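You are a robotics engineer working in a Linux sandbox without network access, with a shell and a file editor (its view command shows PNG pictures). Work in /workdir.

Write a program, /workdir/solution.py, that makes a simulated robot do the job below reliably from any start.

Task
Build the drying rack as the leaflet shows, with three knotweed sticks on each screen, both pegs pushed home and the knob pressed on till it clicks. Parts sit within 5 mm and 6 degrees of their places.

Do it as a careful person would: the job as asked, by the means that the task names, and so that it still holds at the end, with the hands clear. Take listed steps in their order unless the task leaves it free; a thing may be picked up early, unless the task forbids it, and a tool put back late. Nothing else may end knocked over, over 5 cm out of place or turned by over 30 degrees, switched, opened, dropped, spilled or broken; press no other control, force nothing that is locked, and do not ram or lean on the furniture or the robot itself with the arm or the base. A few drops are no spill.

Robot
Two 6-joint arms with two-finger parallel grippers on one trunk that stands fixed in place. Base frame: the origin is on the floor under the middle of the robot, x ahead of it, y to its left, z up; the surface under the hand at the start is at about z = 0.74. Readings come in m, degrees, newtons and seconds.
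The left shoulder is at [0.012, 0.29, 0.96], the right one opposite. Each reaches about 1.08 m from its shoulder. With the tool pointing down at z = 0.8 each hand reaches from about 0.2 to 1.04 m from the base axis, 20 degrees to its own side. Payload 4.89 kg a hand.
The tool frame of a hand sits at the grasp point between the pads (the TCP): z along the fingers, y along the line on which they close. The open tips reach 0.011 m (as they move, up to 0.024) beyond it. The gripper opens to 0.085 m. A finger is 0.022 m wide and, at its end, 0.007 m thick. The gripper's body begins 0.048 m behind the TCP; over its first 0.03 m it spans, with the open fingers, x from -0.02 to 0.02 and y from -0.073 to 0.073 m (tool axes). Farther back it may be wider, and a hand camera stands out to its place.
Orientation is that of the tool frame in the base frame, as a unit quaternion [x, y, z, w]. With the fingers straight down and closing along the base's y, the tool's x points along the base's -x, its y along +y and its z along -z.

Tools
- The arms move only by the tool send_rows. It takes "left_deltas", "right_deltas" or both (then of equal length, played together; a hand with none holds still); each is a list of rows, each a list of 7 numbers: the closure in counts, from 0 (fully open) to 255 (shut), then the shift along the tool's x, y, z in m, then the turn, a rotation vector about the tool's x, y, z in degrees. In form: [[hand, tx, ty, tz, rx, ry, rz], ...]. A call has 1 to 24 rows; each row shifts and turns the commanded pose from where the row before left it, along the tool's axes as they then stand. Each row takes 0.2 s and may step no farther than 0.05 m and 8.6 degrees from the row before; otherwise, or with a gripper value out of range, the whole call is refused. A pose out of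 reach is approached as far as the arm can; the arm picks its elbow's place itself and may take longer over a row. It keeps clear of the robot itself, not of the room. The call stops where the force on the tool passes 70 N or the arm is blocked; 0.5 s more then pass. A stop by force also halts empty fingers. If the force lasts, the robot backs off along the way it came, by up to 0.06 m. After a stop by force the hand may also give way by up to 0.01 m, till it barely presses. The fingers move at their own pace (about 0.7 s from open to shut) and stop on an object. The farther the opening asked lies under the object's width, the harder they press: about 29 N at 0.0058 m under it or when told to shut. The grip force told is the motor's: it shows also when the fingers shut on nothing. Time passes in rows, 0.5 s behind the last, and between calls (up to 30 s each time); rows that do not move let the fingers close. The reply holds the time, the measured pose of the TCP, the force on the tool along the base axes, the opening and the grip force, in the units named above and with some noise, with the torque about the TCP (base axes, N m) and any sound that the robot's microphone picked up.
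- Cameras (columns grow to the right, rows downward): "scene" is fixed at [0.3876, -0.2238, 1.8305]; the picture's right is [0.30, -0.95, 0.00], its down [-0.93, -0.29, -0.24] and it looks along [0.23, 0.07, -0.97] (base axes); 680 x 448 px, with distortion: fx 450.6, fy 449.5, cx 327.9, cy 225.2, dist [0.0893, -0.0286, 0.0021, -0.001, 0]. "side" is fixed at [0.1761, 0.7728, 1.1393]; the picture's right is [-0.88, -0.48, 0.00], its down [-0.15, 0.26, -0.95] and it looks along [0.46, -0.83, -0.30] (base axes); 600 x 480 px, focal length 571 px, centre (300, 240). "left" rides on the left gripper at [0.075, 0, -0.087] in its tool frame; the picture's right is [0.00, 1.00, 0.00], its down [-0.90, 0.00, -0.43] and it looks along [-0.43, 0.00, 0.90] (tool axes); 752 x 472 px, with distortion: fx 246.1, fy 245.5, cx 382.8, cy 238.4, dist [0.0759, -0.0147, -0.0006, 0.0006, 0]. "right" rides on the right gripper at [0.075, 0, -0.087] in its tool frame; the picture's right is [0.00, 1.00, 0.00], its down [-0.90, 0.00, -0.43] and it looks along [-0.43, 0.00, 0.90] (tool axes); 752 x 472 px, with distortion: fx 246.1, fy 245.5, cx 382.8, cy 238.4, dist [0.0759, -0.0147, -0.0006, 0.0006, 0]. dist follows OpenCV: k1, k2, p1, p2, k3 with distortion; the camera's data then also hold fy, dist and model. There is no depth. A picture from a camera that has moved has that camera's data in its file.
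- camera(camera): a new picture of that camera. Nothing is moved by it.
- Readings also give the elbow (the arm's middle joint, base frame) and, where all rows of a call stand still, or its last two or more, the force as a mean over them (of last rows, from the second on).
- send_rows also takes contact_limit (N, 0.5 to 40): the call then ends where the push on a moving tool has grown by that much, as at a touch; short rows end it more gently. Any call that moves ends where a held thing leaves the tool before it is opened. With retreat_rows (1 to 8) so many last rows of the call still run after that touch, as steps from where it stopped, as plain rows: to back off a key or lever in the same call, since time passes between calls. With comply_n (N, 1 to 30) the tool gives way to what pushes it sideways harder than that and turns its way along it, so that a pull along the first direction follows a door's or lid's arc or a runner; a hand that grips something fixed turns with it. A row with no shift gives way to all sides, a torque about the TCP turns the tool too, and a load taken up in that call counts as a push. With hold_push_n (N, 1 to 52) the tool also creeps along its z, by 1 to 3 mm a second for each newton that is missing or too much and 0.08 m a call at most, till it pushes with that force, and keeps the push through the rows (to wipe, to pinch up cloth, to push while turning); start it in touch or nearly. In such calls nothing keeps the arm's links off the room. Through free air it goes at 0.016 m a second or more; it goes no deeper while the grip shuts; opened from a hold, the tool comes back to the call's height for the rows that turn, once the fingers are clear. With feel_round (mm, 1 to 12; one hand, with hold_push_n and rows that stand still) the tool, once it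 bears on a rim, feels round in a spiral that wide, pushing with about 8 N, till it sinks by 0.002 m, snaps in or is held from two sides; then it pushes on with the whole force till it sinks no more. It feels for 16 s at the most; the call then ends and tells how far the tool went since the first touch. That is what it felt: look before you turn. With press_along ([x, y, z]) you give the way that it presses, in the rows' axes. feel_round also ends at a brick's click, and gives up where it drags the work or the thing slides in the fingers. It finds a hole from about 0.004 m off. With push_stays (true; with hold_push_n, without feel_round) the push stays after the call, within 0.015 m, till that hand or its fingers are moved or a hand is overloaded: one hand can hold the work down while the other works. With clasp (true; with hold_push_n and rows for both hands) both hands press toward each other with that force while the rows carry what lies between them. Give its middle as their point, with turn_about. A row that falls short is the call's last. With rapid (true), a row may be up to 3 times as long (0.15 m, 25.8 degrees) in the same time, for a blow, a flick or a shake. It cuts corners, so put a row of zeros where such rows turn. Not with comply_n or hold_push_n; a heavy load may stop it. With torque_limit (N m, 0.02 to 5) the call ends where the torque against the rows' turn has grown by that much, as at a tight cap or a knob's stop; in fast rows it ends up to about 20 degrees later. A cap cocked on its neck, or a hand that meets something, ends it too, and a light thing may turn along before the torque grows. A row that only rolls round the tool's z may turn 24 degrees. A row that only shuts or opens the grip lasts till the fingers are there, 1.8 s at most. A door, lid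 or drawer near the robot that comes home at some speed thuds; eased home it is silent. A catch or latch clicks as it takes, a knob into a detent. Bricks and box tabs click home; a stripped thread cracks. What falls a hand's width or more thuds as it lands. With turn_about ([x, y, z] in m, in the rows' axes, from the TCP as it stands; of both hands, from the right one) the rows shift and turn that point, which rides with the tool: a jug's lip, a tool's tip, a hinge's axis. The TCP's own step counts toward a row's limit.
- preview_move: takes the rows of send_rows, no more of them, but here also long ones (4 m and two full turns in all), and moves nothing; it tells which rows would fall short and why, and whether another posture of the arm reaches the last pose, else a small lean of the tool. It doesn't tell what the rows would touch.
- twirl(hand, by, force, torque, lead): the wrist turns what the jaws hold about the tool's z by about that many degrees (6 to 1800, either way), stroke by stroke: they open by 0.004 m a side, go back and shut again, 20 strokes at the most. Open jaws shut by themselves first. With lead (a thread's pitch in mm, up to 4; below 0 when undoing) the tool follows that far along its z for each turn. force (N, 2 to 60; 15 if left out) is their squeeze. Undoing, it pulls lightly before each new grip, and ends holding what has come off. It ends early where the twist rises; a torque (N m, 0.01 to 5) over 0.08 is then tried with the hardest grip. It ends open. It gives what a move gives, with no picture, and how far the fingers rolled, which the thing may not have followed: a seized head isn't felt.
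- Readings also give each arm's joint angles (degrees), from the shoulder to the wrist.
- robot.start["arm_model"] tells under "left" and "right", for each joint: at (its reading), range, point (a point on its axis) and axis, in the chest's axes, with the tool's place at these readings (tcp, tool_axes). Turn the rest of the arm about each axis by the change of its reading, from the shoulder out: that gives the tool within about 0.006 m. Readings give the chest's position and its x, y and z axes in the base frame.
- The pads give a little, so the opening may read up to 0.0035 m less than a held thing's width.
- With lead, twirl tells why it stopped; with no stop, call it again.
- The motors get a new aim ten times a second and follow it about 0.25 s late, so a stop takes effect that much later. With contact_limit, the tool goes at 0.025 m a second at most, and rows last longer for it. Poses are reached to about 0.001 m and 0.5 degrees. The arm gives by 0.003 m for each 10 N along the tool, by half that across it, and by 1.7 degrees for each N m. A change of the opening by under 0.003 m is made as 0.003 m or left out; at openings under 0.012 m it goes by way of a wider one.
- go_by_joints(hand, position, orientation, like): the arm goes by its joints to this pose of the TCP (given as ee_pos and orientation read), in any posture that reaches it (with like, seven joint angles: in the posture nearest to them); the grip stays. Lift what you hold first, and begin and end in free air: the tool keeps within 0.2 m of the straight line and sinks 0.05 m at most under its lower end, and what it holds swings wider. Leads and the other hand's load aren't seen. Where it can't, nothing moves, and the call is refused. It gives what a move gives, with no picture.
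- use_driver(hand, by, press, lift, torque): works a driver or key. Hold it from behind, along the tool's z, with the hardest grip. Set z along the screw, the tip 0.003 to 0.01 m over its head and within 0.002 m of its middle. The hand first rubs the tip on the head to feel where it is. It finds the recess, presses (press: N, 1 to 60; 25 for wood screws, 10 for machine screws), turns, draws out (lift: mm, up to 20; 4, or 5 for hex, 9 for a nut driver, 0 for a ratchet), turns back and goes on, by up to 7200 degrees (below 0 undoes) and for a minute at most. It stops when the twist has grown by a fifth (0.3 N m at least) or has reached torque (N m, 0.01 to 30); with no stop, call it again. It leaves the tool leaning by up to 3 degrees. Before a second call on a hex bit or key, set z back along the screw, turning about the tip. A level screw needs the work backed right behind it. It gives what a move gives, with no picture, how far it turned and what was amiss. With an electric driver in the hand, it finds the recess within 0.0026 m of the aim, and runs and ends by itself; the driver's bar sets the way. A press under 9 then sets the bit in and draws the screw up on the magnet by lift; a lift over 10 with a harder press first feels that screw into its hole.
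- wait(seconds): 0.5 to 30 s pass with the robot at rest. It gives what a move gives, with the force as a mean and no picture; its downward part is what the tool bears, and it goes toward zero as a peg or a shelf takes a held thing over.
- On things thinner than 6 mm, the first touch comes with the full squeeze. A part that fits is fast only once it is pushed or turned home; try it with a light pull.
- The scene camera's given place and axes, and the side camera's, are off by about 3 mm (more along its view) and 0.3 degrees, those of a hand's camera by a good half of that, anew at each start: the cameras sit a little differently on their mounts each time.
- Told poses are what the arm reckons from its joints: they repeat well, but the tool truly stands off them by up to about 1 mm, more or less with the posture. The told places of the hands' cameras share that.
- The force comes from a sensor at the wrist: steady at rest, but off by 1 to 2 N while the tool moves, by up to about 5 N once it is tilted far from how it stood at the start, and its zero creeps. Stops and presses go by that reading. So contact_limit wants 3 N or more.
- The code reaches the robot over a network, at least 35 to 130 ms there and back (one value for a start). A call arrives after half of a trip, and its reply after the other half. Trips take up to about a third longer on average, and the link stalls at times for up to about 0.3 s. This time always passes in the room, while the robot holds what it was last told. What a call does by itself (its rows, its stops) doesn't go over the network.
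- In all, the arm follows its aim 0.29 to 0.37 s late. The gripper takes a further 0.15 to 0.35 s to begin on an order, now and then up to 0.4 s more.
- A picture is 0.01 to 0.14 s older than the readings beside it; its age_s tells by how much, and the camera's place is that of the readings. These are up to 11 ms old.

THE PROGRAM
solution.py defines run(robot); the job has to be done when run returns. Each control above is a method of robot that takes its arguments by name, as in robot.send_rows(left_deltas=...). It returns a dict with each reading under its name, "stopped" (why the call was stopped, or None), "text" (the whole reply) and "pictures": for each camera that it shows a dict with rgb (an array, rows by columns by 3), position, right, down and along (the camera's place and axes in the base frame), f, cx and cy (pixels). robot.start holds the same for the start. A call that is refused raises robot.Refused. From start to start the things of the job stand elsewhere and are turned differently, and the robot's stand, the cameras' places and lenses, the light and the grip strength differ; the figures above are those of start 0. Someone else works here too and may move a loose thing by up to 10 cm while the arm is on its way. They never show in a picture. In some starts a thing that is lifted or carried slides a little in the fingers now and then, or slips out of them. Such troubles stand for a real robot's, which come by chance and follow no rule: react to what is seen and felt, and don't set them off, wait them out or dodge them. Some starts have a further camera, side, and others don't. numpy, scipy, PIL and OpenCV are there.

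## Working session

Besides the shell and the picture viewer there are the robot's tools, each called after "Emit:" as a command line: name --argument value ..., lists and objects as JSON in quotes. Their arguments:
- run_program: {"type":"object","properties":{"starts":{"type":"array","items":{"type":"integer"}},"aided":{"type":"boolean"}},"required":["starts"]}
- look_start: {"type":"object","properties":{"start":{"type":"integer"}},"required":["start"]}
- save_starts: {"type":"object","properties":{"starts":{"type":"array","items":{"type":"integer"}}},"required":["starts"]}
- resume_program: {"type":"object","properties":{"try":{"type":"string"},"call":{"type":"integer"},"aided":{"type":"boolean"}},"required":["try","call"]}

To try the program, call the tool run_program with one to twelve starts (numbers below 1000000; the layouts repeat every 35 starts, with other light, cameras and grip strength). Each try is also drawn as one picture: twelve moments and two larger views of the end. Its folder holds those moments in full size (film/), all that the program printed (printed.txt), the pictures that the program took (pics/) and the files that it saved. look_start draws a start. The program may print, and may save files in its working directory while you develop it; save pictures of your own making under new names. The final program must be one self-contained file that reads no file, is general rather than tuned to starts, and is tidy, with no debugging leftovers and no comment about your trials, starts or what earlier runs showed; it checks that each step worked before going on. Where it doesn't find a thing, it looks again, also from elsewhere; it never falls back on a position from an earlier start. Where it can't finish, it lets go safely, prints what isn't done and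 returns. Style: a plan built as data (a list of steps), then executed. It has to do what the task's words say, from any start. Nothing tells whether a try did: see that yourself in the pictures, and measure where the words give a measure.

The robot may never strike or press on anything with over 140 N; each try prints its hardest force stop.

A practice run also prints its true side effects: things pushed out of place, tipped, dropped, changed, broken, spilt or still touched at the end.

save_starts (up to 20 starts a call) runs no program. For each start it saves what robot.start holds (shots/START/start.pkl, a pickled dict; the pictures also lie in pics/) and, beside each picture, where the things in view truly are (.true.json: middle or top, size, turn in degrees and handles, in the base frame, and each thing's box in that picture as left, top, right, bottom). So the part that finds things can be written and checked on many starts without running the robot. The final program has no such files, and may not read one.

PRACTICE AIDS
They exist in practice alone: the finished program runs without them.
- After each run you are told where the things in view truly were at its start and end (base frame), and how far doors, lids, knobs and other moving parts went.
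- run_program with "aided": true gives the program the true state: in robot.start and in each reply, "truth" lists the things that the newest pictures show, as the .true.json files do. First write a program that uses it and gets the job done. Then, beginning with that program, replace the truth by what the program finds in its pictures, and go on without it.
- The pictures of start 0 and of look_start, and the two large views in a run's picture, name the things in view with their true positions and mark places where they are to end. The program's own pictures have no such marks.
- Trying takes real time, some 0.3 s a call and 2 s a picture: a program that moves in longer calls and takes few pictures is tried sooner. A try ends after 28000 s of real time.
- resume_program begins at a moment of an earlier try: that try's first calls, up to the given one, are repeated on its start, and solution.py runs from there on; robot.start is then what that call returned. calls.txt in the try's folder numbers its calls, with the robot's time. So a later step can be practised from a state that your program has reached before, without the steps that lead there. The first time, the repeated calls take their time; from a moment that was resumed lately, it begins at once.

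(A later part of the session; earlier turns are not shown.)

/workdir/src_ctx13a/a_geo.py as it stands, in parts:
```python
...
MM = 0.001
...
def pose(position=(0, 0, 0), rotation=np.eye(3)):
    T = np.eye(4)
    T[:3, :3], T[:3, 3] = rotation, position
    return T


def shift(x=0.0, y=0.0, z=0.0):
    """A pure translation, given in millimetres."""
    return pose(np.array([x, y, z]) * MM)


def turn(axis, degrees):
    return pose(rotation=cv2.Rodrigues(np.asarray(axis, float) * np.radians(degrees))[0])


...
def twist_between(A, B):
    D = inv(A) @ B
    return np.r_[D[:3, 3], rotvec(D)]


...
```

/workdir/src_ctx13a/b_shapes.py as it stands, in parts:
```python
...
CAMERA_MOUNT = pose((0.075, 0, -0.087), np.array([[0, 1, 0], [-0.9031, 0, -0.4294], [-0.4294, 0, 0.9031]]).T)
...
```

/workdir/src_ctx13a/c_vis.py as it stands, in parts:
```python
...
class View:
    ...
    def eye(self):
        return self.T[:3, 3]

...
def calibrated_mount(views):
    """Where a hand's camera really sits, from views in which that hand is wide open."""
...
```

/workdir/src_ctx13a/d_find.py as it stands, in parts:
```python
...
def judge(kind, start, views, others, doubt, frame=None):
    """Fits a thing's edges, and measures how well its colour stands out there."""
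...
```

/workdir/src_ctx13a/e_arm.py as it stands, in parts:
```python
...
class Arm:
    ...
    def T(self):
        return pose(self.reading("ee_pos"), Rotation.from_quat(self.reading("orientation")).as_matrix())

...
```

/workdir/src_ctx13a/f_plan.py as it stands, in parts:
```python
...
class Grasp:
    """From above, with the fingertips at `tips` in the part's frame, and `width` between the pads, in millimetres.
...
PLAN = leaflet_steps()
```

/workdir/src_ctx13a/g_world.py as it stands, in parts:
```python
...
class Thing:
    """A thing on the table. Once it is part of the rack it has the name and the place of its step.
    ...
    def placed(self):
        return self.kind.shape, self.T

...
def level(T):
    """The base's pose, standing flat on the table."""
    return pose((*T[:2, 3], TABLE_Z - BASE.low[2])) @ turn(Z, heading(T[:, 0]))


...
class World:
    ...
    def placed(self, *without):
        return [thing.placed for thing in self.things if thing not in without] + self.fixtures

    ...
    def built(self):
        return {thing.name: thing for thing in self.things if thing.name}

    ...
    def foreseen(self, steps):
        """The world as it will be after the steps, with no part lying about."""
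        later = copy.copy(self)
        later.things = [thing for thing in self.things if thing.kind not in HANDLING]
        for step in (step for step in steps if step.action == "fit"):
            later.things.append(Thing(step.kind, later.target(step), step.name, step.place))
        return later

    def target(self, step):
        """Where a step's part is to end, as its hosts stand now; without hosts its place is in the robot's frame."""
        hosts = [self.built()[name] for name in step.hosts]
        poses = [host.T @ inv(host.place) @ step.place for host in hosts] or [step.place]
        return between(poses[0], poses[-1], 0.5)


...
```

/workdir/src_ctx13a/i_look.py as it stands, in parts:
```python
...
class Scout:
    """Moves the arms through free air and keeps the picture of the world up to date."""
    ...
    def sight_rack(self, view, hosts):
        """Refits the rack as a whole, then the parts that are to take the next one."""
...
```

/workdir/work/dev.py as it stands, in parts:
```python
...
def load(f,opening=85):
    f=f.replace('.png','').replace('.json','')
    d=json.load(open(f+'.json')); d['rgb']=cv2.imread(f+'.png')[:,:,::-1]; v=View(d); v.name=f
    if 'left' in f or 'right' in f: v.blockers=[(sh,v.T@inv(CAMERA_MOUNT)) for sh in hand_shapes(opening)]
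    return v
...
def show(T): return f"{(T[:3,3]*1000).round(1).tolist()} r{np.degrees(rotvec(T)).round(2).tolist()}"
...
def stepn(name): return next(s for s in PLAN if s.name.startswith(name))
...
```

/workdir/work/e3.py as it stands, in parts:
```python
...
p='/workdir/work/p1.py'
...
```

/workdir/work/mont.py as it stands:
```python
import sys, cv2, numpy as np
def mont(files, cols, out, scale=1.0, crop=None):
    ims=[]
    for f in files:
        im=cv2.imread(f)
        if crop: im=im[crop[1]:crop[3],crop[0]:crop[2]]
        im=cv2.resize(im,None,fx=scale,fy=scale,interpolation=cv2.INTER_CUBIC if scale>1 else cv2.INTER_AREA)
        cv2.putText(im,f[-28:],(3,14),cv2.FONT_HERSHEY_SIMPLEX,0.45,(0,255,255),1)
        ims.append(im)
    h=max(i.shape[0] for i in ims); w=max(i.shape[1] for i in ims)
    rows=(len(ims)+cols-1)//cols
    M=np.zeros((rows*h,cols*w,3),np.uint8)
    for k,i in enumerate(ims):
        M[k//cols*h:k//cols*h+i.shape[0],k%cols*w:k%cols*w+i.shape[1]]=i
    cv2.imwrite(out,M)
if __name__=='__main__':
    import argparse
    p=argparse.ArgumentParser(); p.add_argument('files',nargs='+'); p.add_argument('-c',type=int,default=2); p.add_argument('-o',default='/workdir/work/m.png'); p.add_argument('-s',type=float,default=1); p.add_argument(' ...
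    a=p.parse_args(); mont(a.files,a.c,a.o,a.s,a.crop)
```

```bash
cd /workdir && cat > work/q2.py <<'E'
exec(open('/workdir/work/dev.py').read())
run=sys.argv[1]
P=np.array([float(x) for x in sys.argv[2].split(',')])
for f in sorted(glob.glob(f'/workdir/runs/{run}/pics/*.json'),key=lambda p:int(p.split('/')[-1].split('_')[0])):
    if 'true' in f or '000_' in f: continue
    d=json.load(open(f)); c=np.array(d['position']); v=P-c; dist=np.linalg.norm(v); ang=np.degrees(np.arccos(v@d['along']/dist))
    if dist<0.3 and ang<50: print(f.split('/')[-1][:-5],c.round(3),round(dist,3),round(ang),end=' | ')
E
python work/q2.py 036_start611 0.757,-0.134,0.846
```

```text
046_right [ 0.831 -0.167  1.085] 0.252 23 | 049_right [ 0.831 -0.168  1.06 ] 0.229 23 | 055_right [ 0.831 -0.168  1.076] 0.244 22 | 069_right [ 0.697 -0.181  1.085] 0.251 21 | 072_right [ 0.698 -0.181  1.061] 0.228 22 | 078_right [ 0.697 -0.182  1.075] 0.242 21 | 104_left [ 0.749 -0.013  0.969] 0.173 40 | 120_left [ 0.663 -0.078  1.053] 0.234 17 | 122_left [ 0.664 -0.078  0.93 ] 0.137 34 | 128_left [ 0.664 -0.077  1.03 ] 0.214 18 | 136_right [ 0.802 -0.343  0.915] 0.225 48 | 142_right [ 0.804 -0.345  0.915] 0.227 47 | 147_right [ 0.845 -0.065  1.051] 0.233 3 | 149_right [ 0.846 -0.067  0.93 ] 0.139 25 | 155_right [ 0.842 -0.042  1.027] 0.22 11 | 168_right [ 0.672 -0.143  1.053] 0.224 3 | 171_right [ 0.672 -0.142  0.933] 0.122 19 | 176_right [ 0.669 -0.143  1.032] 0.206 0 | 203_left [ 0.749 -0.011  1.012] 0.206 31 | 207_left [ 0.627 -0.343  0.912] 0.255 50 | 213_left [ 0.634 -0.344  0.913] 0.253 49 | 216_left [ 0.666 -0.099  1.048] 0.224 23 | 218_left [ 0.667 -0.098  0.971] 0.158 30 | 224_left [ 0.667 -0.116  1.027] 0.203 19 | 239_left [ 0.668 -0.108  1.048] 0.222 9 | 241_left [ 0.669 -0.108  0.97 ] 0.155 16 | 247_left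 [ 0.668 -0.107  1.029] 0.205 10 | 261_left [ 0.673 -0.117  1.052] 0.223 5 | 263_left [ 0.672 -0.118  0.974] 0.155 9 | 288_left [0.736 0.084 1.007] 0.272 13 | 295_right [ 0.793 -0.343  0.913] 0.223 46 | 300_right [ 0.787 -0.346  0.914] 0.224 46 | 303_right [ 0.663 -0.101  1.048] 0.226 23 | 305_right [ 0.662 -0.099  1.012] 0.194 25 | 311_right [ 0.662 -0.11   1.036] 0.214 21 | 314_right [ 0.762 -0.344  0.913] 0.221 47 | 319_right [ 0.755 -0.345  0.914] 0.221 47 | 322_right [ 0.668 -0.109  1.048] 0.223 9 | 325_right [ 0.667 -0.108  1.014] 0.192 11 | 330_right [ 0.666 -0.109  1.038] 0.214 9 | 334_right [ 0.71  -0.345  0.915] 0.227 48 | 339_right [ 0.709 -0.346  0.915] 0.227 48 | 342_right [ 0.669 -0.144  1.048] 0.221 2 | 344_right [ 0.669 -0.144  1.013] 0.189 2 | 350_right [ 0.669 -0.143  1.038] 0.212 1 | 403_right [ 0.683 -0.108  1.086] 0.253 11 | 405_right [ 0.683 -0.107  1.062] 0.23 11 | 410_right [ 0.683 -0.107  1.072] 0.239 11 | 423_right [ 0.789 -0.096  1.051] 0.211 37 | 428_right [ 0.769 -0.098  1.085] 0.242 30 | 432_right [ 0.838 -0.168  1.097] 0.266 23 | 438_right [ 0.837 -0.167  1.096] 0.264 23 | 455_left [ 0.721 -0.102  1.051] 0.211 36 | 461_left [ 0.72  -0.102  1.051] 0.211 36 | 467_left [ 0.719 -0.103  1.051] 0.211 36 | 473_left [ 0.742 -0.099  1.087] 0.244 29 | 477_left [ 0.677 -0.031  1.095] 0.281 14 | 483_left [ 0.676 -0.032  1.096] 0.282 14 | 487_left [0.865 0.114 0.855] 0.27 39 | 492_left [0.85  0.097 0.861] 0.249 38 | 498_left [ 0.75  -0.029  1.085] 0.261 19 | 501_left [ 0.736 -0.032  1.085] 0.261 20 | 503_left [ 0.734 -0.033  1.065] 0.242 18 | 508_left [0.727 0.008 1.069] 0.266 10 | 516_right [ 0.765 -0.173  1.115] 0.272 17 | 523_right [ 0.765 -0.175  1.115] 0.272 17 | /workdir/work/q2.py:6: RuntimeWarning: invalid value encountered in arccos
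  d=json.load(open(f)); c=np.array(d['position']); v=P-c; dist=np.linalg.norm(v); ang=np.degrees(np.arccos(v@d['along']/dist))
```

```bash
cd /workdir && ls runs/036_start611/pics | grep png | tr '\n' ' ' | cut -c 700-1400; python work/mont.py runs/036_start611/pics/{263_left,269_left,288_left,303_right}.png -c 2 -s 2 --crop 220 120 560 380
```

```text
ng 234_left.png 239_left.png 241_left.png 247_left.png 251_left.png 256_left.png 261_left.png 263_left.png 268_left.png 272_left.png 278_left.png 281_left.png 283_left.png 288_left.png 295_right.png 300_right.png 303_right.png 305_right.png 311_right.png 314_right.png 319_right.png 322_right.png 325_right.png 330_right.png 334_right.png 339_right.png 342_right.png 344_right.png 350_right.png 354_right.png 365_left.png 369_left.png 372_left.png 378_right.png 381_right.png 384_right.png 387_right.png 390_right.png 395_right.png 400_right.png 403_right.png 405_right.png 410_right.png 414_right.png 420_right.png 423_right.png 428_right.png 432_right.png 438_right.png 446_left.png 451_left.png 455[ WARN:0@0.050] global loadsave.cpp:275 findDecoder imread_('runs/036_start611/pics/269_left.png'): can't open/read file: check file path/integrity
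Traceback (most recent call last):
  File "/workdir/work/mont.py", line 19, in <module>
    a=p.parse_args(); mont(a.files,a.c,a.o,a.s,a.crop)
                      ~~~~^^^^^^^^^^^^^^^^^^^^^^^^^^^^
  File "/workdir/work/mont.py", line 6, in mont
    if crop: im=im[crop[1]:crop[3],crop[0]:crop[2]]
                ~~^^^^^^^^^^^^^^^^^^^^^^^^^^^^^^^^^
TypeError: 'NoneType' object is not subscriptable
```

```bash
cd /workdir && python work/mont.py runs/036_start611/pics/{261_left,263_left,268_left,288_left}.png -c 2 -s 2 --crop 220 110 560 370
```

```text
(no output)
```

View /workdir/work/m.png

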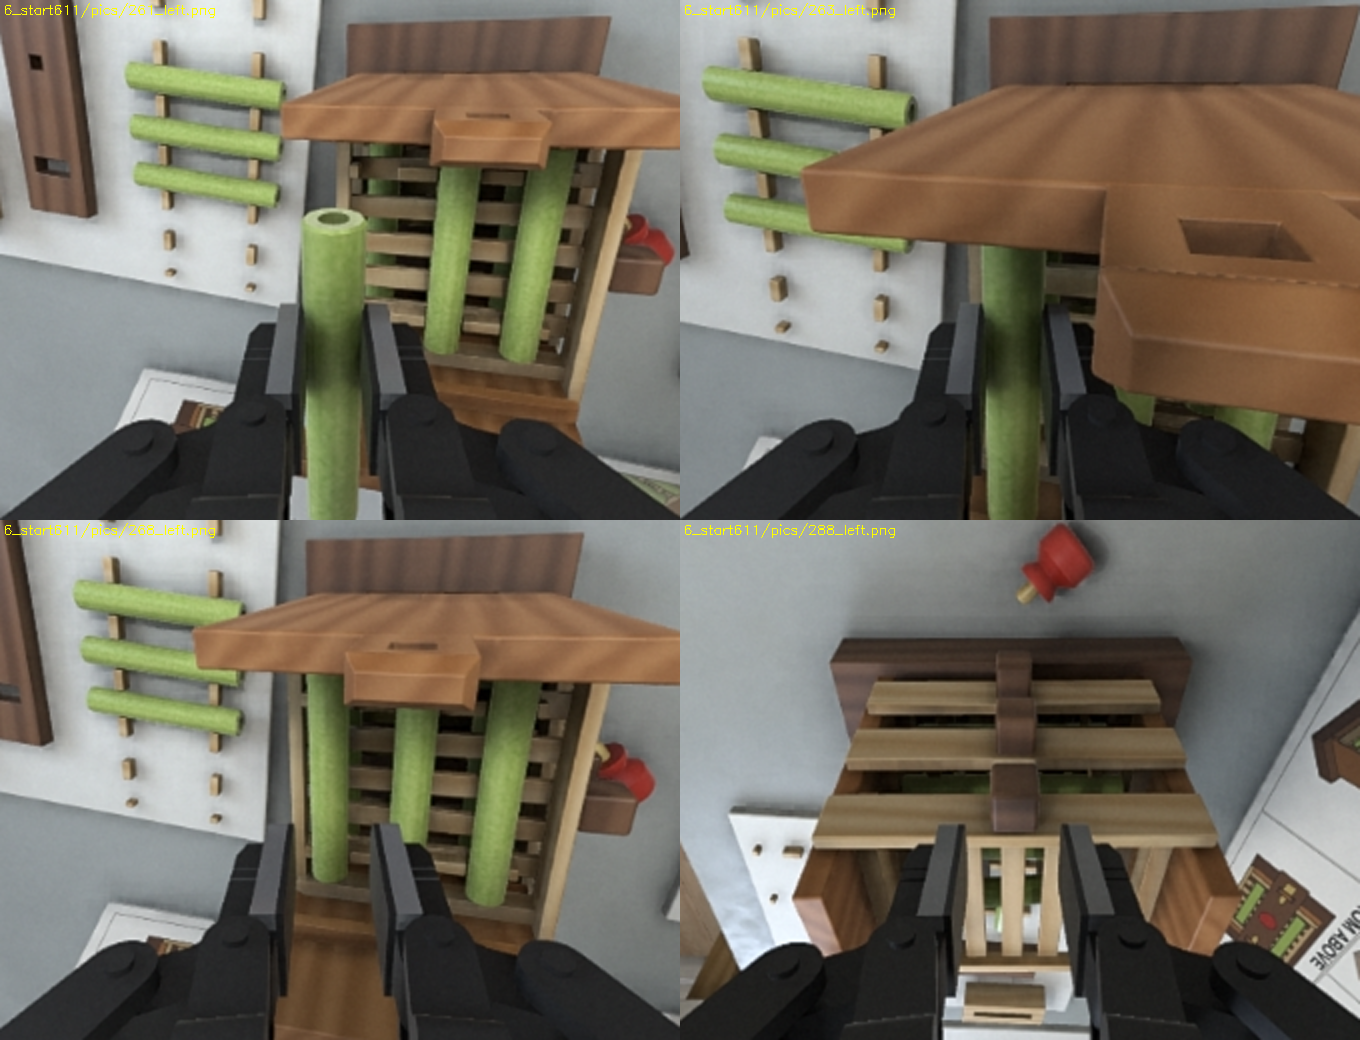

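```bash
cd /workdir && sed -n 1,62p src/b_shapes.py; cat src/d_find.py | sed -n 1,140p
```

```text
# ---------------------------------------------------------------------------
# The parts and the hand, in millimetres
# ---------------------------------------------------------------------------

TABLE_Z = 0.740
MAT_Z = 0.749
SLOT_X = 66.4
SIDE_HEIGHT = 141.5
RUNNER_TOPS = (15.1, 57.3, 99.5)
NOTCH_PITCH = 34.0


def plate(length, width, z, holes):
    """A plate with square-cornered holes along x, each (centre, half length, half width)."""
    pieces, x = [], -length
    for centre, half, across in holes:
        pieces += [box((x, centre - half), width, z), *mirrored([box((centre - half, centre + half), (across, width), z)], Y)]
        x = centre + half
    return pieces + [box((x, length), width, z)]


def side_pieces():
    """Origin between the lower shoulders, runners towards +x."""
    pieces = [box(5, 55, (0, SIDE_HEIGHT)), loft((5, 30, (-20.5, 0)), (3, 28, (-24.5, -24.5))),
              box(5, 12, (SIDE_HEIGHT, 153.1)), *mirrored([box(5, (4.7, 12), (153.1, 163))], Y),
              loft((5, 12, (163, 168)), (2.6, 9.5, (172.5, 172.5)))]
    return pieces + [loft(((5, 13), 55, (z - 7, z - 2.4)), ((5, 13), 50.3, (z, z))) for z in RUNNER_TOPS]


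def screen_pieces():
    """Origin under the middle notch, pull towards -y."""
    half = [loft(((52, 60), (-55.6, 46), (0, 12)), ((54, 58), (55, 55), (2, 10))),
            *(box((x - 4.9, x + 4.9), (-55.6, 47), (0.5, 4)) for x in (18, 36)),
            *mirrored([box((33.2, 38.8), y, (4, 11.8)) for y in ((8.9, 25.1), (42.9, 46.5))], Y)]
    return [box(69, (-61.1, -55.6), (0, 22)), box(7.5, (-78.7, -61.1), (3.4, 20.7)),
            box(4.9, (-55.6, 47), (0.5, 4)), box(52, (47, 53), (0, 9.2)), *mirrored(half, X)]


HALF_TURN = turn(Z, 180)
BASE = Shape(plate(95, 62, (-32, 0), [(-SLOT_X, 5.7, 30.7), (SLOT_X, 5.7, 30.7)]), 4)
SIDE = Shape(side_pieces())
SCREEN = Shape(screen_pieces())
STICK = Shape([lathe((radius, -end), (radius, end))[:, [2, 0, 1]] for radius, end in ((7.8, 48.8), (3.8, 49.1))])
RAIL = Shape(plate(100, 22, (0, 12), [(-SLOT_X, 5.8, 13), (0, 4.4, 4.4), (SLOT_X, 5.8, 13)]), 2)
RAIL_HOLE = Shape([box(4.4, 4.4, (-0.1, 0))], 0.8)
RAIL_OVER = shift(z=12) @ turn(X, 180)
PEG = Shape([box((-15.2, 0), 6.5, (-3.9, 13.6)), loft(((0, 20.3), 3.9, 3.9), ((26.2, 26.2), 2.5, 2.5))], 1.2)
KNOB = Shape([lathe((2.9, -10.1), (4, -8.1), (4, 0)), lathe((10.9, 0), (10.9, 2), (8, 8.2)),
              lathe((8, 8.2), (13.8, 14), (13.8, 25), (11.7, 27.4))], 1.5)
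KNOB_HOLDER = Shape(plate(15, 15, (0, 12), [(0, 4.6, 4.6)]), 2)
SIDE_HOLDER = Shape([p + (0, 0, -25) for p in plate(18, 43, (0, 24.5), [(0, 5.7, 30.7)])], 5)
LEAFLET = Shape([apply(turn(Y, 30), box((0, 2), 210, (0, 300)))], 8, plain=True)
TABLE = Shape([box(2000, 2000, (-100, 0))], 2000, plain=True)
CLEATS = Shape([box(6.5, 2.75, 3) + (31 * k - 0.8, y, 7.5) for k in np.arange(-4.5, 5) for y in (50.25, 110.75)], plain=True)
MATS = [Shape([box(150, half, 4.5)], 8, plain=True) for half in (153, 143.5)]

CAMERA_MOUNT = pose((0.075, 0, -0.087), np.array([[0, 1, 0], [-0.9031, 0, -0.4294], [-0.4294, 0, 0.9031]]).T)
FULL_OPENING = 85.2




# ---------------------------------------------------------------------------
# Finding things: colour maps seen from above propose poses, the edge fit tests them
# ---------------------------------------------------------------------------

CELL = 0.002
WORK_AREA = np.array([[0.20, -0.76], [1.10, 0.62]])


def around(point, reach):
    return point[:2] + [[-reach], [reach]]


def lying(shape, rotation=np.eye(4), on=(TABLE_Z + MAT_Z) / 2):
    """The pose in which a turned shape rests on a level, with its middle over the origin."""
    points = apply(rotation, np.vstack(shape.corners))
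    middle = (points.min(0) + points.max(0)) / 2
    return pose((-middle[0], -middle[1], on - points[:, 2].min())) @ rotation


@dataclass(frozen=True)
class Rest:
    """A way to lie. The template matches `poses[0]` over `turns`; all poses are then tried there.

    A `fixed` rest has but one height; in a `fallen` one a thing lies only after a mishap.
    """
    poses: tuple
    turns: tuple = tuple(range(0, 180, 6))
    doubt: tuple = (3, 3, 4, 3, 3, 4)
    slices: tuple = ()
    fixed: bool = False
    fallen: bool = False
    odds: float = 1.0

    def raised(self, rise):
        """The same on top of something, where it is less likely and may lie askew."""
        return replace(self, poses=tuple(shift(z=rise) @ T for T in self.poses), doubt=(4, 4, 6, 6, 6, 6), odds=0.7 * self.odds)


@dataclass(frozen=True, eq=False)
class Kind:
    """Things without a tint are pale and told apart by `bearing`: the way in which they lie from the base."""
    name: str
    shape: Shape
    tint: Tint | None
    rests: tuple
    count: int = 1
    bearing: float | None = None

    @property
    def cue(self):
        return saturation if self.tint else brightness


def turned(T, count):
    return tuple(turn(Z, 360 * k / count) @ T for k in range(count))


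DARK_WOOD = Tint(0.30, 0.20, (30, 140))
PALE_WOOD = Tint(0.16, 0.25, (100, 300))
SQUARE = tuple(range(-16, 17, 2))
QUARTER = tuple(range(0, 90, 5))
ALL_ROUND = tuple(range(0, 360, 12))
FLAT = (4, 4, 0.01, 0.01, 0.01, 2)

side_kind = Kind("side", SIDE, Tint(0.39, 0.42), (
    Rest(turned(pose((0, 0, MAT_Z + 0.026)), 2), doubt=(5, 5, 1, 0.7, 0.7, 4),
         slices=(0.785, 0.85, 0.91, 0.94), fixed=True),
    Rest(tuple(T for face in (-90, 90) for T in turned(lying(SIDE, turn(Y, face)), 2)), doubt=(6, 6, 4, 3, 3, 4), fallen=True)), 2)
base_kind = Kind("base", BASE, DARK_WOOD, (Rest((lying(BASE, on=TABLE_Z),), doubt=(3, 3, 1, 0.5, 0.5, 4), fixed=True),))
rail_kind = Kind("rail", RAIL, DARK_WOOD, (Rest((lying(RAIL),)), Rest((lying(RAIL, RAIL_OVER),), fallen=True, odds=0.9)))
screen_kind = Kind("screen", SCREEN, PALE_WOOD, (
    Rest(turned(lying(SCREEN) @ shift(y=-9), 4), QUARTER),
    Rest(turned(lying(SCREEN, turn(X, 185.5)) @ shift(y=-9), 4), QUARTER, fallen=True)), 3)
stick_kind = Kind("stick", STICK, Tint(-0.08, 0.49, slack=0.12), (Rest((lying(STICK),)),), 9)
knob_kind = Kind("knob", KNOB, Tint(0.9, 0.05, slack=0.2), (
    Rest(turned(shift(x=-6) @ lying(KNOB, turn(Y, 96)), 8), (0,), (2.5, 2.5, 3, 2, 2, 12)),
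    Rest((pose((0, 0, MAT_Z + 0.012)),), (0,), (3, 3, 1, 1, 1, 1), fixed=True),
    Rest((lying(KNOB, turn(Y, 180)),), (0,), (3, 3, 4, 1, 1, 1), odds=0.8)))
holder_kind = Kind("knob holder", KNOB_HOLDER, PALE_WOOD, (
    Rest((lying(KNOB_HOLDER, on=MAT_Z),), tuple(range(0, 90, 10)), (2, 2, 0.5, 0.5, 0.5, 6), fixed=True),))
peg_kind = Kind("peg", PEG, Tint(0.15, 0.45, (70, 300)), (
    Rest((lying(PEG),), ALL_ROUND, (2, 2, 4, 4, 4, 8)),
    Rest(tuple(lying(PEG, turn(X, roll)) for roll in (90, -90, 180)), ALL_ROUND, (2, 2, 4, 4, 4, 8), odds=0.8)), 2)
leaflet_kind = Kind("leaflet", LEAFLET, None, (Rest((pose((0, 0, TABLE_Z)),), SQUARE, (3, 14, 1, 0.3, 1, 2)),), bearing=0)
mat_kinds = [Kind("mat", shape, None, (Rest((lying(shape, on=TABLE_Z),), SQUARE, FLAT),), bearing=bearing)
             for shape, bearing in zip(MATS, (100, -100))]


def footprint(points_by_piece, size):
    mask = np.zeros((2 * size + 1,) * 2, np.uint8)
    for points in points_by_piece:
        cells = np.round(16 * (points[:, 1::-1] / CELL + size)).astype(np.int32)
        cv2.fillConvexPoly(mask, cv2.convexHull(cells), 255, cv2.LINE_8, 4)
    return mask > 0


def grown(mask, cells):
    disc = cv2.getStructuringElement(cv2.MORPH_ELLIPSE, (2 * cells + 1,) * 2)
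    return cv2.dilate(mask.astype(np.uint8), disc) > 0


def templates(kind, rest, heading_degrees):
    """(height, kernel) pairs that weigh a thing's inside against a band around it."""
    pieces = [apply(turn(Z, heading_degrees) @ rest.poses[0], p) for p in kind.shape.corners]
    every = np.vstack(pieces)
    low, high = every[:, 2].min(), every[:, 2].max()
    size = int(np.abs(every[:, :2]).max() / CELL) + 10
    whole = footprint(pieces, size)
    if rest.slices:
        cuts = [(z, footprint([p for p in pieces if p[:, 2].min() <= z <= p[:, 2].max()], size)) for z in rest.slices]
        bands = [(z, cut, grown(whole, 4) & ~cut) for z, cut in cuts]
    elif kind.tint:
        blur = int(0.3 * (high - low) / CELL)
        bands = [(0.3 * low + 0.7 * high, whole, grown(whole, blur + 4) & ~grown(whole, blur))]
    else:
        grounded = grown(footprint([every[every[:, 2] < MAT_Z + MM]], size), 6)
        bands = [(MAT_Z - 0.004, whole & grown(~whole, 3) & grounded, grown(whole, 3) & ~whole & grounded)]
    return [(z, (inside / inside.sum() - 0.85 * outside / outside.sum()).astype(np.float32) / len(bands))
            for z, inside, outside in bands]


class Finder:
    """Looks for things in a set of views, within an area; `tall` things hide what is behind them."""

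    def __init__(self, views, tall=(), area=WORK_AREA):
        self.views, self.corner = views, area[0]
        self.nearness = {view: view.nearness(tall) for view in views}
        self.cells = np.stack(np.meshgrid(*(np.arange(*limits, CELL) for limits in area.T), indexing="ij"), -1)

    def sees(self, view, points):
        """The pixels of a grid of points, and which of them are in plain sight."""
        pixels, depths = view.project(points), (points - view.eye) @ view.T[:3, 2]
        return pixels, view.shows(pixels) & (view.sample(pixels, self.nearness[view]) * depths < 1)

    def layer(self, tint, z):
        """How well the views agree on the tint (or, without one, on pale borders) at height z."""
        points = np.dstack([self.cells, np.full(self.cells.shape[:2], z)])
        total, weights = 0, 0.02
```

```bash
cd /workdir && cat src/c_vis.py
```

```text
# ---------------------------------------------------------------------------
# Pictures, and fitting a shape's edges to them
# ---------------------------------------------------------------------------

SWELL_PX = 0.4


def saturation(rgb):
    return (rgb.max(-1) - rgb.min(-1)) / (rgb.max(-1) + 20)


def brightness(rgb):
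    return np.log(rgb.mean(-1) + 40)


def darkness(rgb):
    return -brightness(rgb)


@dataclass(frozen=True)
class Tint:
    """A colour as log(red / green) and log(green / blue), with the range of its brightness."""
    warm: float
    yellow: float
    level: tuple = (30, 300)
    slack: float = 0.09

    def __call__(self, rgb):
        r, g, b = np.moveaxis(np.log(rgb + 4), -1, 0)
        size = np.hypot(self.warm, self.yellow)
        along = ((r - g) * self.warm + (g - b) * self.yellow) / size ** 2
        across = ((r - g) * self.yellow - (g - b) * self.warm) / size
        top = rgb.max(-1)
        lit = np.clip(np.minimum(top / self.level[0], self.level[1] / (top + 1)), 0, 1) ** 3
        return lit * np.clip((along - 0.25) / 0.45, 0, 1) * np.exp(-0.5 * (across / self.slack) ** 4)


class View:
    """One picture with its camera. `blockers` are the (shape, pose) pairs of the robot in it."""

    def __init__(self, picture):
        axes = np.array([picture["right"], picture["down"], picture["along"]]).T
        self.T = pose(picture["position"], Rotation.from_matrix(axes).as_matrix())
        self.focal = np.array([picture["f"], picture.get("fy", picture["f"])], float)
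        self.centre = np.array([picture["cx"], picture["cy"]], float) - 0.5
        self.lens = np.array(picture.get("dist", np.zeros(5)), float)
        self.blockers = []
        rgb = np.asarray(picture["rgb"], np.float32)[..., :3]
        self.size = np.array(rgb.shape[1::-1])
        coarse = cv2.resize(rgb, None, fx=0.2, fy=0.2, interpolation=cv2.INTER_AREA).reshape(-1, 3)
        greys = coarse[(coarse.min(1) > 0.72 * coarse.max(1)) & (coarse.max(1) > 70) & (coarse.max(1) < 250)]
        white = np.median(greys if len(greys) > 50 else coarse, axis=0)
        self.rgb = rgb * (150 / np.maximum(white, 1)).astype(np.float32)

    @property
    def eye(self):
        return self.T[:3, 3]

    def project(self, points):
        """Pixels of the points; those behind the camera or far aside land outside the picture."""
        q = (points - self.eye) @ self.T[:3, :3]
        depth = np.maximum(q[..., 2], 1e-6)
        x, y = np.clip(q[..., 0] / depth, -4, 4), np.clip(q[..., 1] / depth, -4, 4)
        r = np.minimum(x * x + y * y, 3.2)
        k1, k2, p1, p2, k3 = self.lens
        scale = 1 + r * (k1 + r * (k2 + r * k3))
        bent = np.stack([x * scale + 2 * p1 * x * y + p2 * (r + 2 * x * x),
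                         y * scale + 2 * p2 * x * y + p1 * (r + 2 * y * y)], -1)
        return bent * self.focal + self.centre

    def lift(self, pixels):
        """Points one metre deep on the sight lines through the pixels."""
        flat = cv2.undistortPoints(((pixels - self.centre) / self.focal).reshape(-1, 1, 2), np.eye(3), self.lens)
        return apply(self.T, np.c_[flat.reshape(-1, 2), np.ones(len(pixels))])

    def shows(self, pixels, border=3):
        return ((pixels >= border) & (pixels <= self.size - 1 - border)).all(-1)

    def sample(self, pixels, image=None):
        pixels = pixels.astype(np.float32)
        return cv2.remap(self.rgb if image is None else image, pixels[..., 0], pixels[..., 1],
                         cv2.INTER_LINEAR, borderMode=cv2.BORDER_REPLICATE)

    def reach(self, points, placed):
        """Share of the way to each point at which the sight line first meets a placed shape."""
        return first_hits(self.eye, points - self.eye, placed)

    def nearness(self, placed):
        """An image of one over the depth of the robot and the placed shapes."""
        small = self.size // 6
        pixels = (np.stack(np.meshgrid(*map(np.arange, small)), -1) + 0.5) * self.size / small
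        depths = self.reach(self.lift(pixels.reshape(-1, 2)), [*self.blockers, *placed])
        return cv2.resize((1 / depths).reshape(small[::-1]).astype(np.float32), tuple(self.size))

    def patches(self, shape, T, others):
        """The colours where the placed shape should show, and those of the free ground around it."""
        pixels = self.project(apply(T, shape.skeleton))
        pixels = pixels[self.shows(pixels)]
        if len(pixels) < 8:
            return np.zeros((0, 3)), np.zeros((0, 3))
        rim = 0.012 * self.focal[0] / np.linalg.norm(apply(T, shape.middle) - self.eye)
        grid = np.stack(np.meshgrid(*np.linspace(pixels.min(0) - rim, pixels.max(0) + rim, 40).T), -1).reshape(-1, 2)
        grid = grid[self.shows(grid)]
        far, colours = self.lift(grid), self.sample(grid[None])[0]
        own = self.reach(far, [(shape, T)])
        rest = self.reach(far, [*((s, U) for s, U in others if not s.plain), *self.blockers])
        return colours[own < rest], colours[np.isinf(own) & np.isinf(rest)]


class Outline:
    """The edges of a placed shape that one view can show, with the picture's response across them."""

    STEP = 0.5

    def __init__(self, shape, T, view, others, reach_px, cue):
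        self.view = view
        sight = unit(apply(inv(T), view.eye) - shape.points)
        facing = np.einsum("nij,nj->ni", shape.faces, sight)
        rim = (facing.max(1) > 0) & (facing.min(1) <= 0)
        keep = rim | (shape.creased & (facing.min(1) > 0.12))
        keep &= np.abs((sight * shape.tangents).sum(1)) < 0.96
        keep &= view.shows(view.project(apply(T, shape.points)), 5)
        keep = np.flatnonzero(keep)
        keep = keep[view.reach(apply(T, shape.points[keep]), [(shape, T)]) > 0.997]
        self.thinning = 1 + len(keep) // 500
        keep = keep[::self.thinning]
        outward = unit(np.cross(sight[keep], shape.tangents[keep]))
        outward *= np.sign((outward * shape.faces[keep].sum(1)).sum(1))[:, None]
        points, outward = apply(T, shape.points[keep]), outward @ T[:3, :3].T
        pixel = np.linalg.norm(points - view.eye, axis=1, keepdims=True) / view.focal[0]
        others = [*((s, U) for s, U in others if not s.plain), *view.blockers]
        beside = [view.reach(points + k * pixel * outward, others) for k in (2.5, -1.5)]
        seen = np.minimum(*beside) > 1 - 2 / view.focal[0]
        own = view.reach(points + 2.5 * pixel * outward, [(shape, T)])
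        self.rim = rim[keep][seen]
        self.bare = self.rim & (np.isinf(own) & np.isinf(beside[0]))[seen]
        self.local, points, outward = shape.points[keep][seen], points[seen], outward[seen]
        self.pixels = view.project(points)
        along = unit(view.project(points + 1e-4 * shape.tangents[keep][seen] @ T[:3, :3].T) - self.pixels)
        self.normals = along[:, ::-1] * [1, -1]
        self.normals *= np.sign(((view.project(points + 1e-4 * outward) - self.pixels) * self.normals).sum(1))[:, None]
        self.offsets = np.arange(-np.ceil(reach_px), np.ceil(reach_px) + 0.1, self.STEP)
        if len(points):
            self.slope, self.response = self._respond(along, cue)

    def _respond(self, along, cue):
        """Edges against the bare background count only where the cue falls from inside to outside."""
        padded = np.arange(-4, len(self.offsets) + 4) * self.STEP + self.offsets[0]
        line = self.pixels[:, None] + padded[None, :, None] * self.normals[:, None]
        colour = np.mean([self.view.sample(line + k * along[:, None]) for k in (-1.2, 0, 1.2)], axis=0)
        inner, outer = colour[:, :-8], colour[:, 8:]
        slope = np.linalg.norm(colour[:, 6:-2] - colour[:, 2:-6], axis=2)
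        level = 0.5 * (inner.mean(2) + outer.mean(2)) + 40
        gate = np.where(self.bare[:, None], np.clip(0.1 + (cue(inner) - cue(outer)) / 0.15, 0.1, 1.0), 0.6)
        return slope, gate * np.tanh(slope / level / 0.3)

    def moved(self, T):
        """How far each edge point has gone across its edge at pose T, in pixels."""
        return ((self.view.project(apply(T, self.local)) - self.pixels) * self.normals).sum(1)

    def jacobian(self, frame, inside):
        """The same for small twists of a frame that carries the shape at `inside`."""
        here = self.moved(frame @ inside)
        return np.stack([(self.moved(nudged(frame, 1e-5 * axis) @ inside) - here) / 1e-5 for axis in np.eye(6)], 1)

    def matches(self, expected, width):
        """The offset and strength of the likeliest picture edge near each expected offset."""
        s = self.slope
        peak = np.zeros(s.shape, bool)
        peak[:, 1:-1] = (s[:, 1:-1] >= s[:, :-2]) & (s[:, 1:-1] > s[:, 2:])
        nearness = np.exp(-0.5 * ((self.offsets - expected[:, None]) / width) ** 2)
        best = np.clip(np.argmax(self.response * peak * nearness, 1), 1, s.shape[1] - 2)
        row = np.arange(len(s))
        a, b, c = s[row, best - 1], s[row, best], s[row, best + 1]
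        refined = np.clip(0.5 * (a - c) / np.minimum(a - 2 * b + c, -1e-6), -0.5, 0.5)
        return self.offsets[best] + refined * self.STEP, self.response[row, best] * peak[row, best]


@dataclass
class Fit:
    """A fitted pose. `edges` is the mean strength of the picture's edges at the `count` points of its outline."""
    T: np.ndarray
    edges: float = 0.0
    count: int = 0
    colour: float = 0.0

    @property
    def merit(self):
        return self.edges * self.colour

    @property
    def believed(self):
        return self.edges > 0.27 and self.merit > 0.17

    @property
    def clear(self):
        return self.merit > 0.33

    @property
    def evidence(self):
        """Unlike the merit, this grows with each further edge that the pose explains."""
        return self.count * (self.edges - 0.2) * max(self.colour, 0.01)


def level_axes(shape, T):
    return pose(apply(T, shape.middle)) @ turn(Z, heading(T[:, int(abs(T[2, 0]) > 0.8)]))


def fit(members, views, others, doubt, frame=None, cue=saturation):
    """Moves (shape, pose) pairs as one body onto the edges in the views; gives the first one's pose.

    `doubt` is how far they may be off, in millimetres and degrees along the axes of `frame`.
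    Without a frame these are level axes through the first shape's middle, turned the way it lies.
    Blur makes bright things look thicker and dark ones thinner, so that swell is fitted as well.
    """
    sigma = np.array(doubt, float) * np.repeat([MM, np.radians(1)], 3)
    first = level_axes(*members[0]) if frame is None else frame
    carried = [(shape, inv(first) @ T) for shape, T in members]

    def outlines(frame, reach_px):
        placed = [(shape, frame @ inside) for shape, inside in carried]
        found = [(Outline(shape, T, view, [*others, *placed[:k], *placed[k + 1:]], reach_px(view), cue), carried[k][1])
                 for k, (shape, T) in enumerate(placed) for view in views]
        return [(outline, inside) for outline, inside in found if len(outline.local)]

    def search_px(view):
        travel = 2.5 * (sigma[:3].max() + sigma[3:].max() * members[0][0].radius)
        return np.clip(travel * view.focal[0] / max(np.linalg.norm(first[:3, 3] - view.eye), 0.08), 4, 60)

    frame, swell = nudged(first, coarse_twist(outlines(first, search_px), first, sigma)), 0.0
    prior = np.append(sigma, SWELL_PX) ** -2
    for widths in ((2.5, 2.0, 1.5), (1.2, 1.0, 0.8, 0.8)):
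        seen = outlines(frame, lambda view: 2.5 * widths[0])
        if sum(len(o.local) for o, _ in seen) < 8:
            return Fit(members[0][1])
        J = np.vstack([np.c_[o.jacobian(frame, inside), o.rim] for o, inside in seen])
        for width in widths:
            now = [o.moved(frame @ inside) + swell * o.rim for o, inside in seen]
            found, strength = np.hstack([o.matches(n, width) for (o, _), n in zip(seen, now)])
            error = found - np.hstack(now)
            weight = strength * np.clip(1 - (error / (2 * width)) ** 2, 0, 1) ** 2
            pull = J.T @ (weight * error) - prior * np.append(twist_between(first, frame), swell)
            step = np.linalg.solve(J.T @ (J * weight[:, None]) + np.diag(prior), pull)
            frame, swell = nudged(frame, step[:6]), swell + step[6]
    shares = np.hstack([np.full(len(o.local), o.thinning) for o, _ in seen])
    edges = np.average(strength * np.exp(-0.5 * (error / 1.2) ** 2), weights=shares)
    return Fit(frame @ carried[0][1], float(edges), int(shares.sum()))


def coarse_twist(outlines, frame, sigma):
    """The best of many twists within the doubt, judged by the edge responses.

    Long edges match all along their length, so each axis is also swept through the whole doubt.
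    """
    noise = np.random.default_rng(0).standard_normal((1200, 6)).clip(-2.5, 2.5)
    noise[0] = 0
    sweep = np.linspace(-2.5, 2.5, 81)[:, None] * sigma
    some = slice(None, None, 1 + sum(len(o.local) for o, _ in outlines) // 400)
    tables = [(o.response[some], o.jacobian(frame, inside)[some], o.offsets) for o, inside in outlines]

    def best_of(twists, blur):
        score, count = 0, 0
        for response, J, offsets in tables:
            smooth = cv2.GaussianBlur(response, (0, 1), blur)
            column = ((J @ twists.T - offsets[0]) / Outline.STEP + 0.5).clip(0, len(offsets) - 1).astype(int)
            score, count = score + np.take_along_axis(smooth, column, 1).sum(0), count + len(J)
        return twists[np.argmax(score / count - 0.002 * ((twists / sigma) ** 2).sum(1))]

    best = np.zeros(6)
    for scale, blur in ((1.0, 3.0), (0.4, 2.0), (0.15, 1.0)) if tables else ():
        best = best_of(best + noise * sigma * scale, blur)
        best = best_of(np.vstack([best, *(np.where(axis, sweep, best) for axis in np.eye(6))]), max(blur, 2))
    return best


def fit_hole(shape, T, views, others):
    return fit([(shape, T)], views, others, (1.5, 1.5, 0.01, 0.01, 0.01, 0.01), T, darkness)


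def calibrated_mount(views):
    """Where a hand's camera really sits, from views in which that hand is wide open."""
    seen = [copy.copy(view) for view in views]
    for view in seen:
        view.T, view.blockers = CAMERA_MOUNT, []
    fits = (fit([(PAD_STRIPES, shift(z=z))], seen, [], (2.5, 2, 0.8, 0.01, 0.01, 0.01), np.eye(4), brightness)
            for z in (-4.5, -1.5, 1.5, 4.5))
    stripes = max(fits, key=lambda result: result.edges)
    note("mount", (stripes.T[:3, 3] * 1000).round(1), round(stripes.edges, 2))  # dev
    return inv(stripes.T) @ CAMERA_MOUNT
```

```bash
cd /workdir && sed -n 140,300p src/d_find.py | grep -n -A28 "^def judge\|^def likeliest" ; cat > work/q3.py <<'E'
exec(open('/workdir/work/dev.py').read())
os.chdir('/tmp')
def note(*a): pass
R='/workdir/runs/036_start611/pics/'
mount=calibrated_mount([load(f) for f in sorted(glob.glob(R+'0[01]*_left.png'))[1:4]])
def view(n,opening):
    v=load(R+n,opening); tool=v.T@inv(CAMERA_MOUNT); v.T=tool@mount; v.tool=tool; return v
w=World(); w.things=[]; b=Thing(base_kind,level(pose((0.756,-0.099,0.772))@turn(Z,186)),'base',np.eye(4)); w.things.append(b)
step=stepn('back stick of the middle'); w=w.foreseen(PLAN[:PLAN.index(step)])
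S=Scout.__new__(Scout); S.world=w; S.arms=[]
for n,o in (('261_left',16),('263_left',16),('268_left',20)):
    v=view(n,o); S.sight_rack(v,step.hosts); T=w.target(step)
    print(n,'rack',show(w.built()['base'].T),'screen',show(inv(w.built()['base'].T)@w.built()['middle screen'].T),'tool in target',show(inv(T)@v.tool))
    if o==16:
        g=Grasp((15,0,-4),0,0,16); r=judge(stick_kind,v.tool@inv(g.hold),[v],w.placed(),(5,1,3,1,5,1),v.tool@inv(g.hold)); print('  load',show(inv(T)@r.T),r.edges,r.count)
for name,off in (('nominal',np.eye(4)),('+x up',shift(3.3,0,4)@turn(Y,-4.7)),('-x up',shift(-3.3,0,4)@turn(Y,4.7))):
    for share in (0.15,0.4,1.2):
        r=judge(stick_kind,T@off,[v],w.placed(),share*np.array(step.leeway),T)
        print(name,share,(twist_between(T,r.T)/np.repeat([MM,np.radians(1)],3)).round(1),round(r.edges,3),r.count,round(r.colour,2),round(r.evidence,1))
E
python work/q3.py
```

```text
74:def judge(kind, start, views, others, doubt, frame=None):
75-    """Fits a thing's edges, and measures how well its colour stands out there."""
76-    result = fit([(kind.shape, start)], views, others, doubt, frame, kind.cue)
77-    own, around = (np.vstack(c) for c in zip(*(view.patches(kind.shape, result.T, others) for view in views)))
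78-    if len(own) and kind.tint:
79-        result.colour = float(kind.tint(own).mean() - kind.tint(around).sum() / (len(around) + 1))
80-    elif len(own):
81-        result.colour = float(np.mean(saturation(own) < 0.15))
82-    return result
83-
84-
85:def likeliest(fits):
86-    """The fit with most evidence; one that comes later must be clearly better."""
87-    return reduce(lambda best, other: other if other.evidence > best.evidence + 0.06 * abs(best.evidence) else best, fits)
88-
89-
90-def plausible(shape, T, others):
91-    """Whether a thing neither lies inside another nor floats."""
92-    apart_from_all = all(other.plain or gap(shape, T, other, U) > -3 * MM for other, U in others)
93-    return apart_from_all and any(gap(shape, T, other, U) < 0.015 for other, U in others)
94-
95-
96-def distinct(shape, fits, known):
97-    """Those of the fits that can be true together, best first."""
98-    kept = []
99-    for best in sorted(fits, key=lambda result: -result.merit):
100-        if shape.plain or plausible(shape, best.T, [*known, *((shape, other.T) for other in kept)]):
101-            kept.append(best)
102-    return kept
103-
104-
105-def settled(kind, free, views, others):
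106-    """The same thing at rest on what lies under it, unless the freely fitted pose suits the pictures clearly better."""
107-    shape = kind.shape
108-    rest, lie = max(((rest, lie) for rest in kind.rests for lie in rest.poses), key=lambda pair: pair[1][2, :3] @ free.T[2, :3])
109-    upright = Rotation.align_vectors([Z], [free.T[:3, :3] @ lie[2, :3]])[0].as_matrix() @ free.T[:3, :3]
110-    middle = apply(free.T, shape.middle)
111-    sight = middle - views[0].eye
112-
113-    def as_seen(T):
261_left rack [756.5, -99.0, 772.0] r[-0.0, -0.0, -174.17] screen [-1.0, -0.0, 57.3] r[0.01, -0.04, 0.36] tool in target [14.7, -5.4, 123.0] r[-167.72, 0.65, -3.08]
  load [1.3, -1.1, 103.2] r[12.22, -2.67, -0.27] 0.5771169226454851 98
263_left rack [757.0, -98.5, 772.0] r[-0.0, -0.0, -173.95] screen [0.0, 0.6, 57.3] r[0.0, 0.0, 0.0] tool in target [14.3, -5.7, 45.5] r[-168.16, 0.54, -2.73]
  load [1.2, -1.3, 25.1] r[11.82, -1.04, 0.1] 0.47150146884765437 47
268_left rack [757.1, -98.6, 772.0] r[-0.0, -0.0, -173.99] screen [-0.0, 0.6, 57.3] r[0.0, 0.0, -0.0] tool in target [12.8, -21.3, 100.7] r[-168.05, 0.43, -3.04]
nominal 0.15 [ 0.   0.5  0.1 -0.  -0.1  0.5] 0.474 69 0.95 18.1
nominal 0.4 [ 1.9  0.7 -0.4 -0.1 -0.6  0.5] 0.514 69 0.94 20.3
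nominal 1.2 [ 2.6  0.5  0.6 -0.7 -1.3  0.3] 0.52 69 0.97 21.4
+x up 0.15 [ 3.3 -0.1  4.   0.  -4.7 -0.3] 0.518 72 0.96 21.9
+x up 0.4 [ 3.2 -0.2  4.1 -0.  -4.7 -0.4] 0.522 72 0.97 22.5
+x up 1.2 [ 3.5 -0.4  4.9 -0.4 -5.  -0.6] 0.519 72 0.98 22.4
-x up 0.15 [-3.3 -0.2  4.   0.   4.6  1.1] 0.423 74 0.88 14.5
-x up 0.4 [-1.9 -0.1  3.6 -0.   4.2  1.5] 0.455 74 0.91 17.1
-x up 1.2 [-1.4 -0.2  4.2 -0.4  3.3  1.4] 0.459 74 0.9 17.3
```

```bash
cd /workdir && cat > work/q4.py <<'E'
import re,glob,numpy as np,collections
L={'stick':(3.5,3,2.5,4,2.5,4),'fit peg':(9,3,3,8,8,12),'fit knob':(3,3,9,10,10,10)}
D=collections.defaultdict(list)
for f in sorted(glob.glob('/workdir/runs/03[0235]_*/log.txt')):
    prev=None
    for l in open(f):
        m=re.match(r'\[(\d+)\] check (.*) (True|False) \[(.*)\]',l)
        if 'STEP' in l: prev=None
        if m:
            s=m[2]; k='stick' if 'stick' in s else s.split()[0]+' '+s.split()[-1]
            e=np.array(m[4].split(),float); lw=np.array(L.get(k,(3.5,3.5,3.5,4,4,4)))
            if prev is None: D[k].append((np.abs(e)/lw,m[3]=='True',f.split('/')[-2],m[1],e))
            prev=1
for k,v in D.items():
    r=np.array([x[0].max() for x in v if x[1]])
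    print(k,len(v),'unbelieved',sum(not x[1] for x in v),[(t,int((r>t).sum())) for t in (0.4,0.5,0.6,0.7,0.8,1)])
x=np.array([x[4] for x in D['stick'] if x[1] and x[0].max()<1]); print(np.percentile(np.abs(x),[50,90,99,100],axis=0))
for x in D['stick']:
    if x[0].max()>0.6: print(x[1:])
E
python work/q4.py
```

```text
fit side 94 unbelieved 0 [(0.4, 2), (0.5, 1), (0.6, 1), (0.7, 1), (0.8, 1), (1, 1)]
fit screen 133 unbelieved 1 [(0.4, 5), (0.5, 3), (0.6, 3), (0.7, 2), (0.8, 2), (1, 1)]
stick 392 unbelieved 1 [(0.4, 22), (0.5, 9), (0.6, 2), (0.7, 1), (0.8, 0), (1, 0)]
fit rail 42 unbelieved 0 [(0.4, 0), (0.5, 0), (0.6, 0), (0.7, 0), (0.8, 0), (1, 0)]
fit peg 84 unbelieved 0 [(0.4, 19), (0.5, 10), (0.6, 5), (0.7, 1), (0.8, 1), (1, 0)]
push peg 83 unbelieved 0 [(0.4, 3), (0.5, 2), (0.6, 1), (0.7, 1), (0.8, 1), (1, 1)]
fit knob 39 unbelieved 0 [(0.4, 0), (0.5, 0), (0.6, 0), (0.7, 0), (0.8, 0), (1, 0)]
press knob 39 unbelieved 0 [(0.4, 5), (0.5, 5), (0.6, 5), (0.7, 5), (0.8, 5), (1, 5)]
[[0.6  0.4  0.1  0.   0.2  0.1 ]
 [1.2  0.8  0.4  0.1  0.6  0.4 ]
 [1.9  1.1  0.81 0.2  0.9  0.7 ]
 [2.5  1.2  1.3  0.7  1.7  1.1 ]]
(True, '033_start417', '262', array([ 1.7,  0.6,  0.6,  0.2, -1.7,  0.6]))
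(True, '033_start422', '148', array([-2.5, -0.4, -0.7,  0. ,  0.5,  0.2]))
```

```bash
cd /workdir && sed -n 66,110p src/b_shapes.py && cat work/ed.py && cat work/both.sh && sed -n 1,200p src/a_geo.py | grep -n "^def \|^class \|    def "
```

```text
# The light stripe that each pad of the open hand shows to the camera, between dark rubber and dark backing.
PAD_STRIPES = Shape(mirrored([box((0, 0.1), (1.5, 6.55), (-37.1, -3.2)) + (11.05, FULL_OPENING / 2, tip_depth(FULL_OPENING))], Y), 1)


@lru_cache(maxsize=None)
def hand_shapes(opening):
    """The fingertips and the rest of the hand, in the tool's frame."""
    inner, tip = opening / 2, tip_depth(opening)
    swing = 0.8 * (1 - opening / FULL_OPENING) - 0.12
    knuckle = (30.6 + 31.7 * np.cos(swing), -83.5 + 31.7 * np.sin(swing))
    pivot, heel = (inner + 7.5, tip - 44.5), (inner + 25.5, tip - 51)

    def joints(half_width, *centres):
        return np.vstack([lathe((6.5, -half_width), (6.5, half_width), sides=8)[:, [2, 0, 1]] + (0, *c) for c in centres])

    def prism(half_width, *corners):
        return np.array([(x, y, z) for x, z in corners for y in span(half_width)])

    pad = loft((11, (inner, inner + 6.5), (tip - 37.5, tip - 1.5)), (9.5, (inner, inner + 6.5), (tip, tip)))
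    backing = box(11, (inner + 6.5, inner + 12.5), (tip - 40, tip - 6))
    links = [np.vstack([joints(15, pivot), joints(20, (13.2, -77.5))]), joints(15, pivot, heel, knuckle, (30.6, -83.5))]
    body = [loft((14, 15, (-48, -48)), (14, 39, (-98, -80))), lathe((38, -97), (38, -145), sides=12),
            box((-54, -30), 16, (-118, -82))]
    camera = [prism(13, (62, -93), (87, -81), (97, -101), (72, -113)), prism(6, (36, -108), (36, -121), (70, -94), (74, -104))]
    return Shape(mirrored([pad, backing], Y), 3), Shape([*mirrored(links, Y), *body, *camera], 6)
def sub(f,a,b,n=1):
    f='/workdir/src/'+f if '/' not in f else f
    s=open(f).read(); assert s.count(a)>=1,(f,a); open(f,'w').write(s.replace(a,b) if n==0 else s.replace(a,b,n))
def cut(f,a,b,new):
    f='/workdir/src/'+f if '/' not in f else f
    s=open(f).read(); i=s.index(a); j=s.index(b,i) if b else len(s); open(f,'w').write(s[:i]+new+s[j:])
#!/bin/bash
# both.sh script [layouts...] : runs on two cores
export OMP_NUM_THREADS=1 OPENBLAS_NUM_THREADS=1; sc=$1; shift; L=(${@:-$(seq 0 34)}); n=$(( (${#L[@]}+1)/2 ))
(python /workdir/work/$sc ${L[@]:0:$n} > /tmp/a.txt 2>&1 & python /workdir/work/$sc ${L[@]:$n} > /tmp/b.txt 2>&1; wait); cat /tmp/a.txt /tmp/b.txt | cut -c1-${W:-200}
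23:def pose(position=(0, 0, 0), rotation=np.eye(3)):
29:def shift(x=0.0, y=0.0, z=0.0):
34:def turn(axis, degrees):
38:def apply(T, points):
42:def unit(v):
46:def rotvec(R):
50:def heading(v):
54:def nudged(T, twist):
59:def twist_between(A, B):
64:def apart(A, B):
70:def between(A, B, share):
74:def swept(*poses, stride):
88:def span(value):
92:def box(x, y, z):
97:def loft(*boxes):
101:def lathe(*rings, sides=24):
107:def mirrored(pieces, axis):
111:class Shape:
114:    def __init__(self, pieces, spacing=3.0, plain=False):
143:    def _edge_samples(hull, spacing):
153:    def distances(self, points):
158:    def box_distance(self, points):
161:    def cast(self, eye, rays):
176:def first_hits(eye, rays, placed):
181:def gap(shape, T, other, U, enough=0.02):
193:def resting(shape, T, others, level=True):
```

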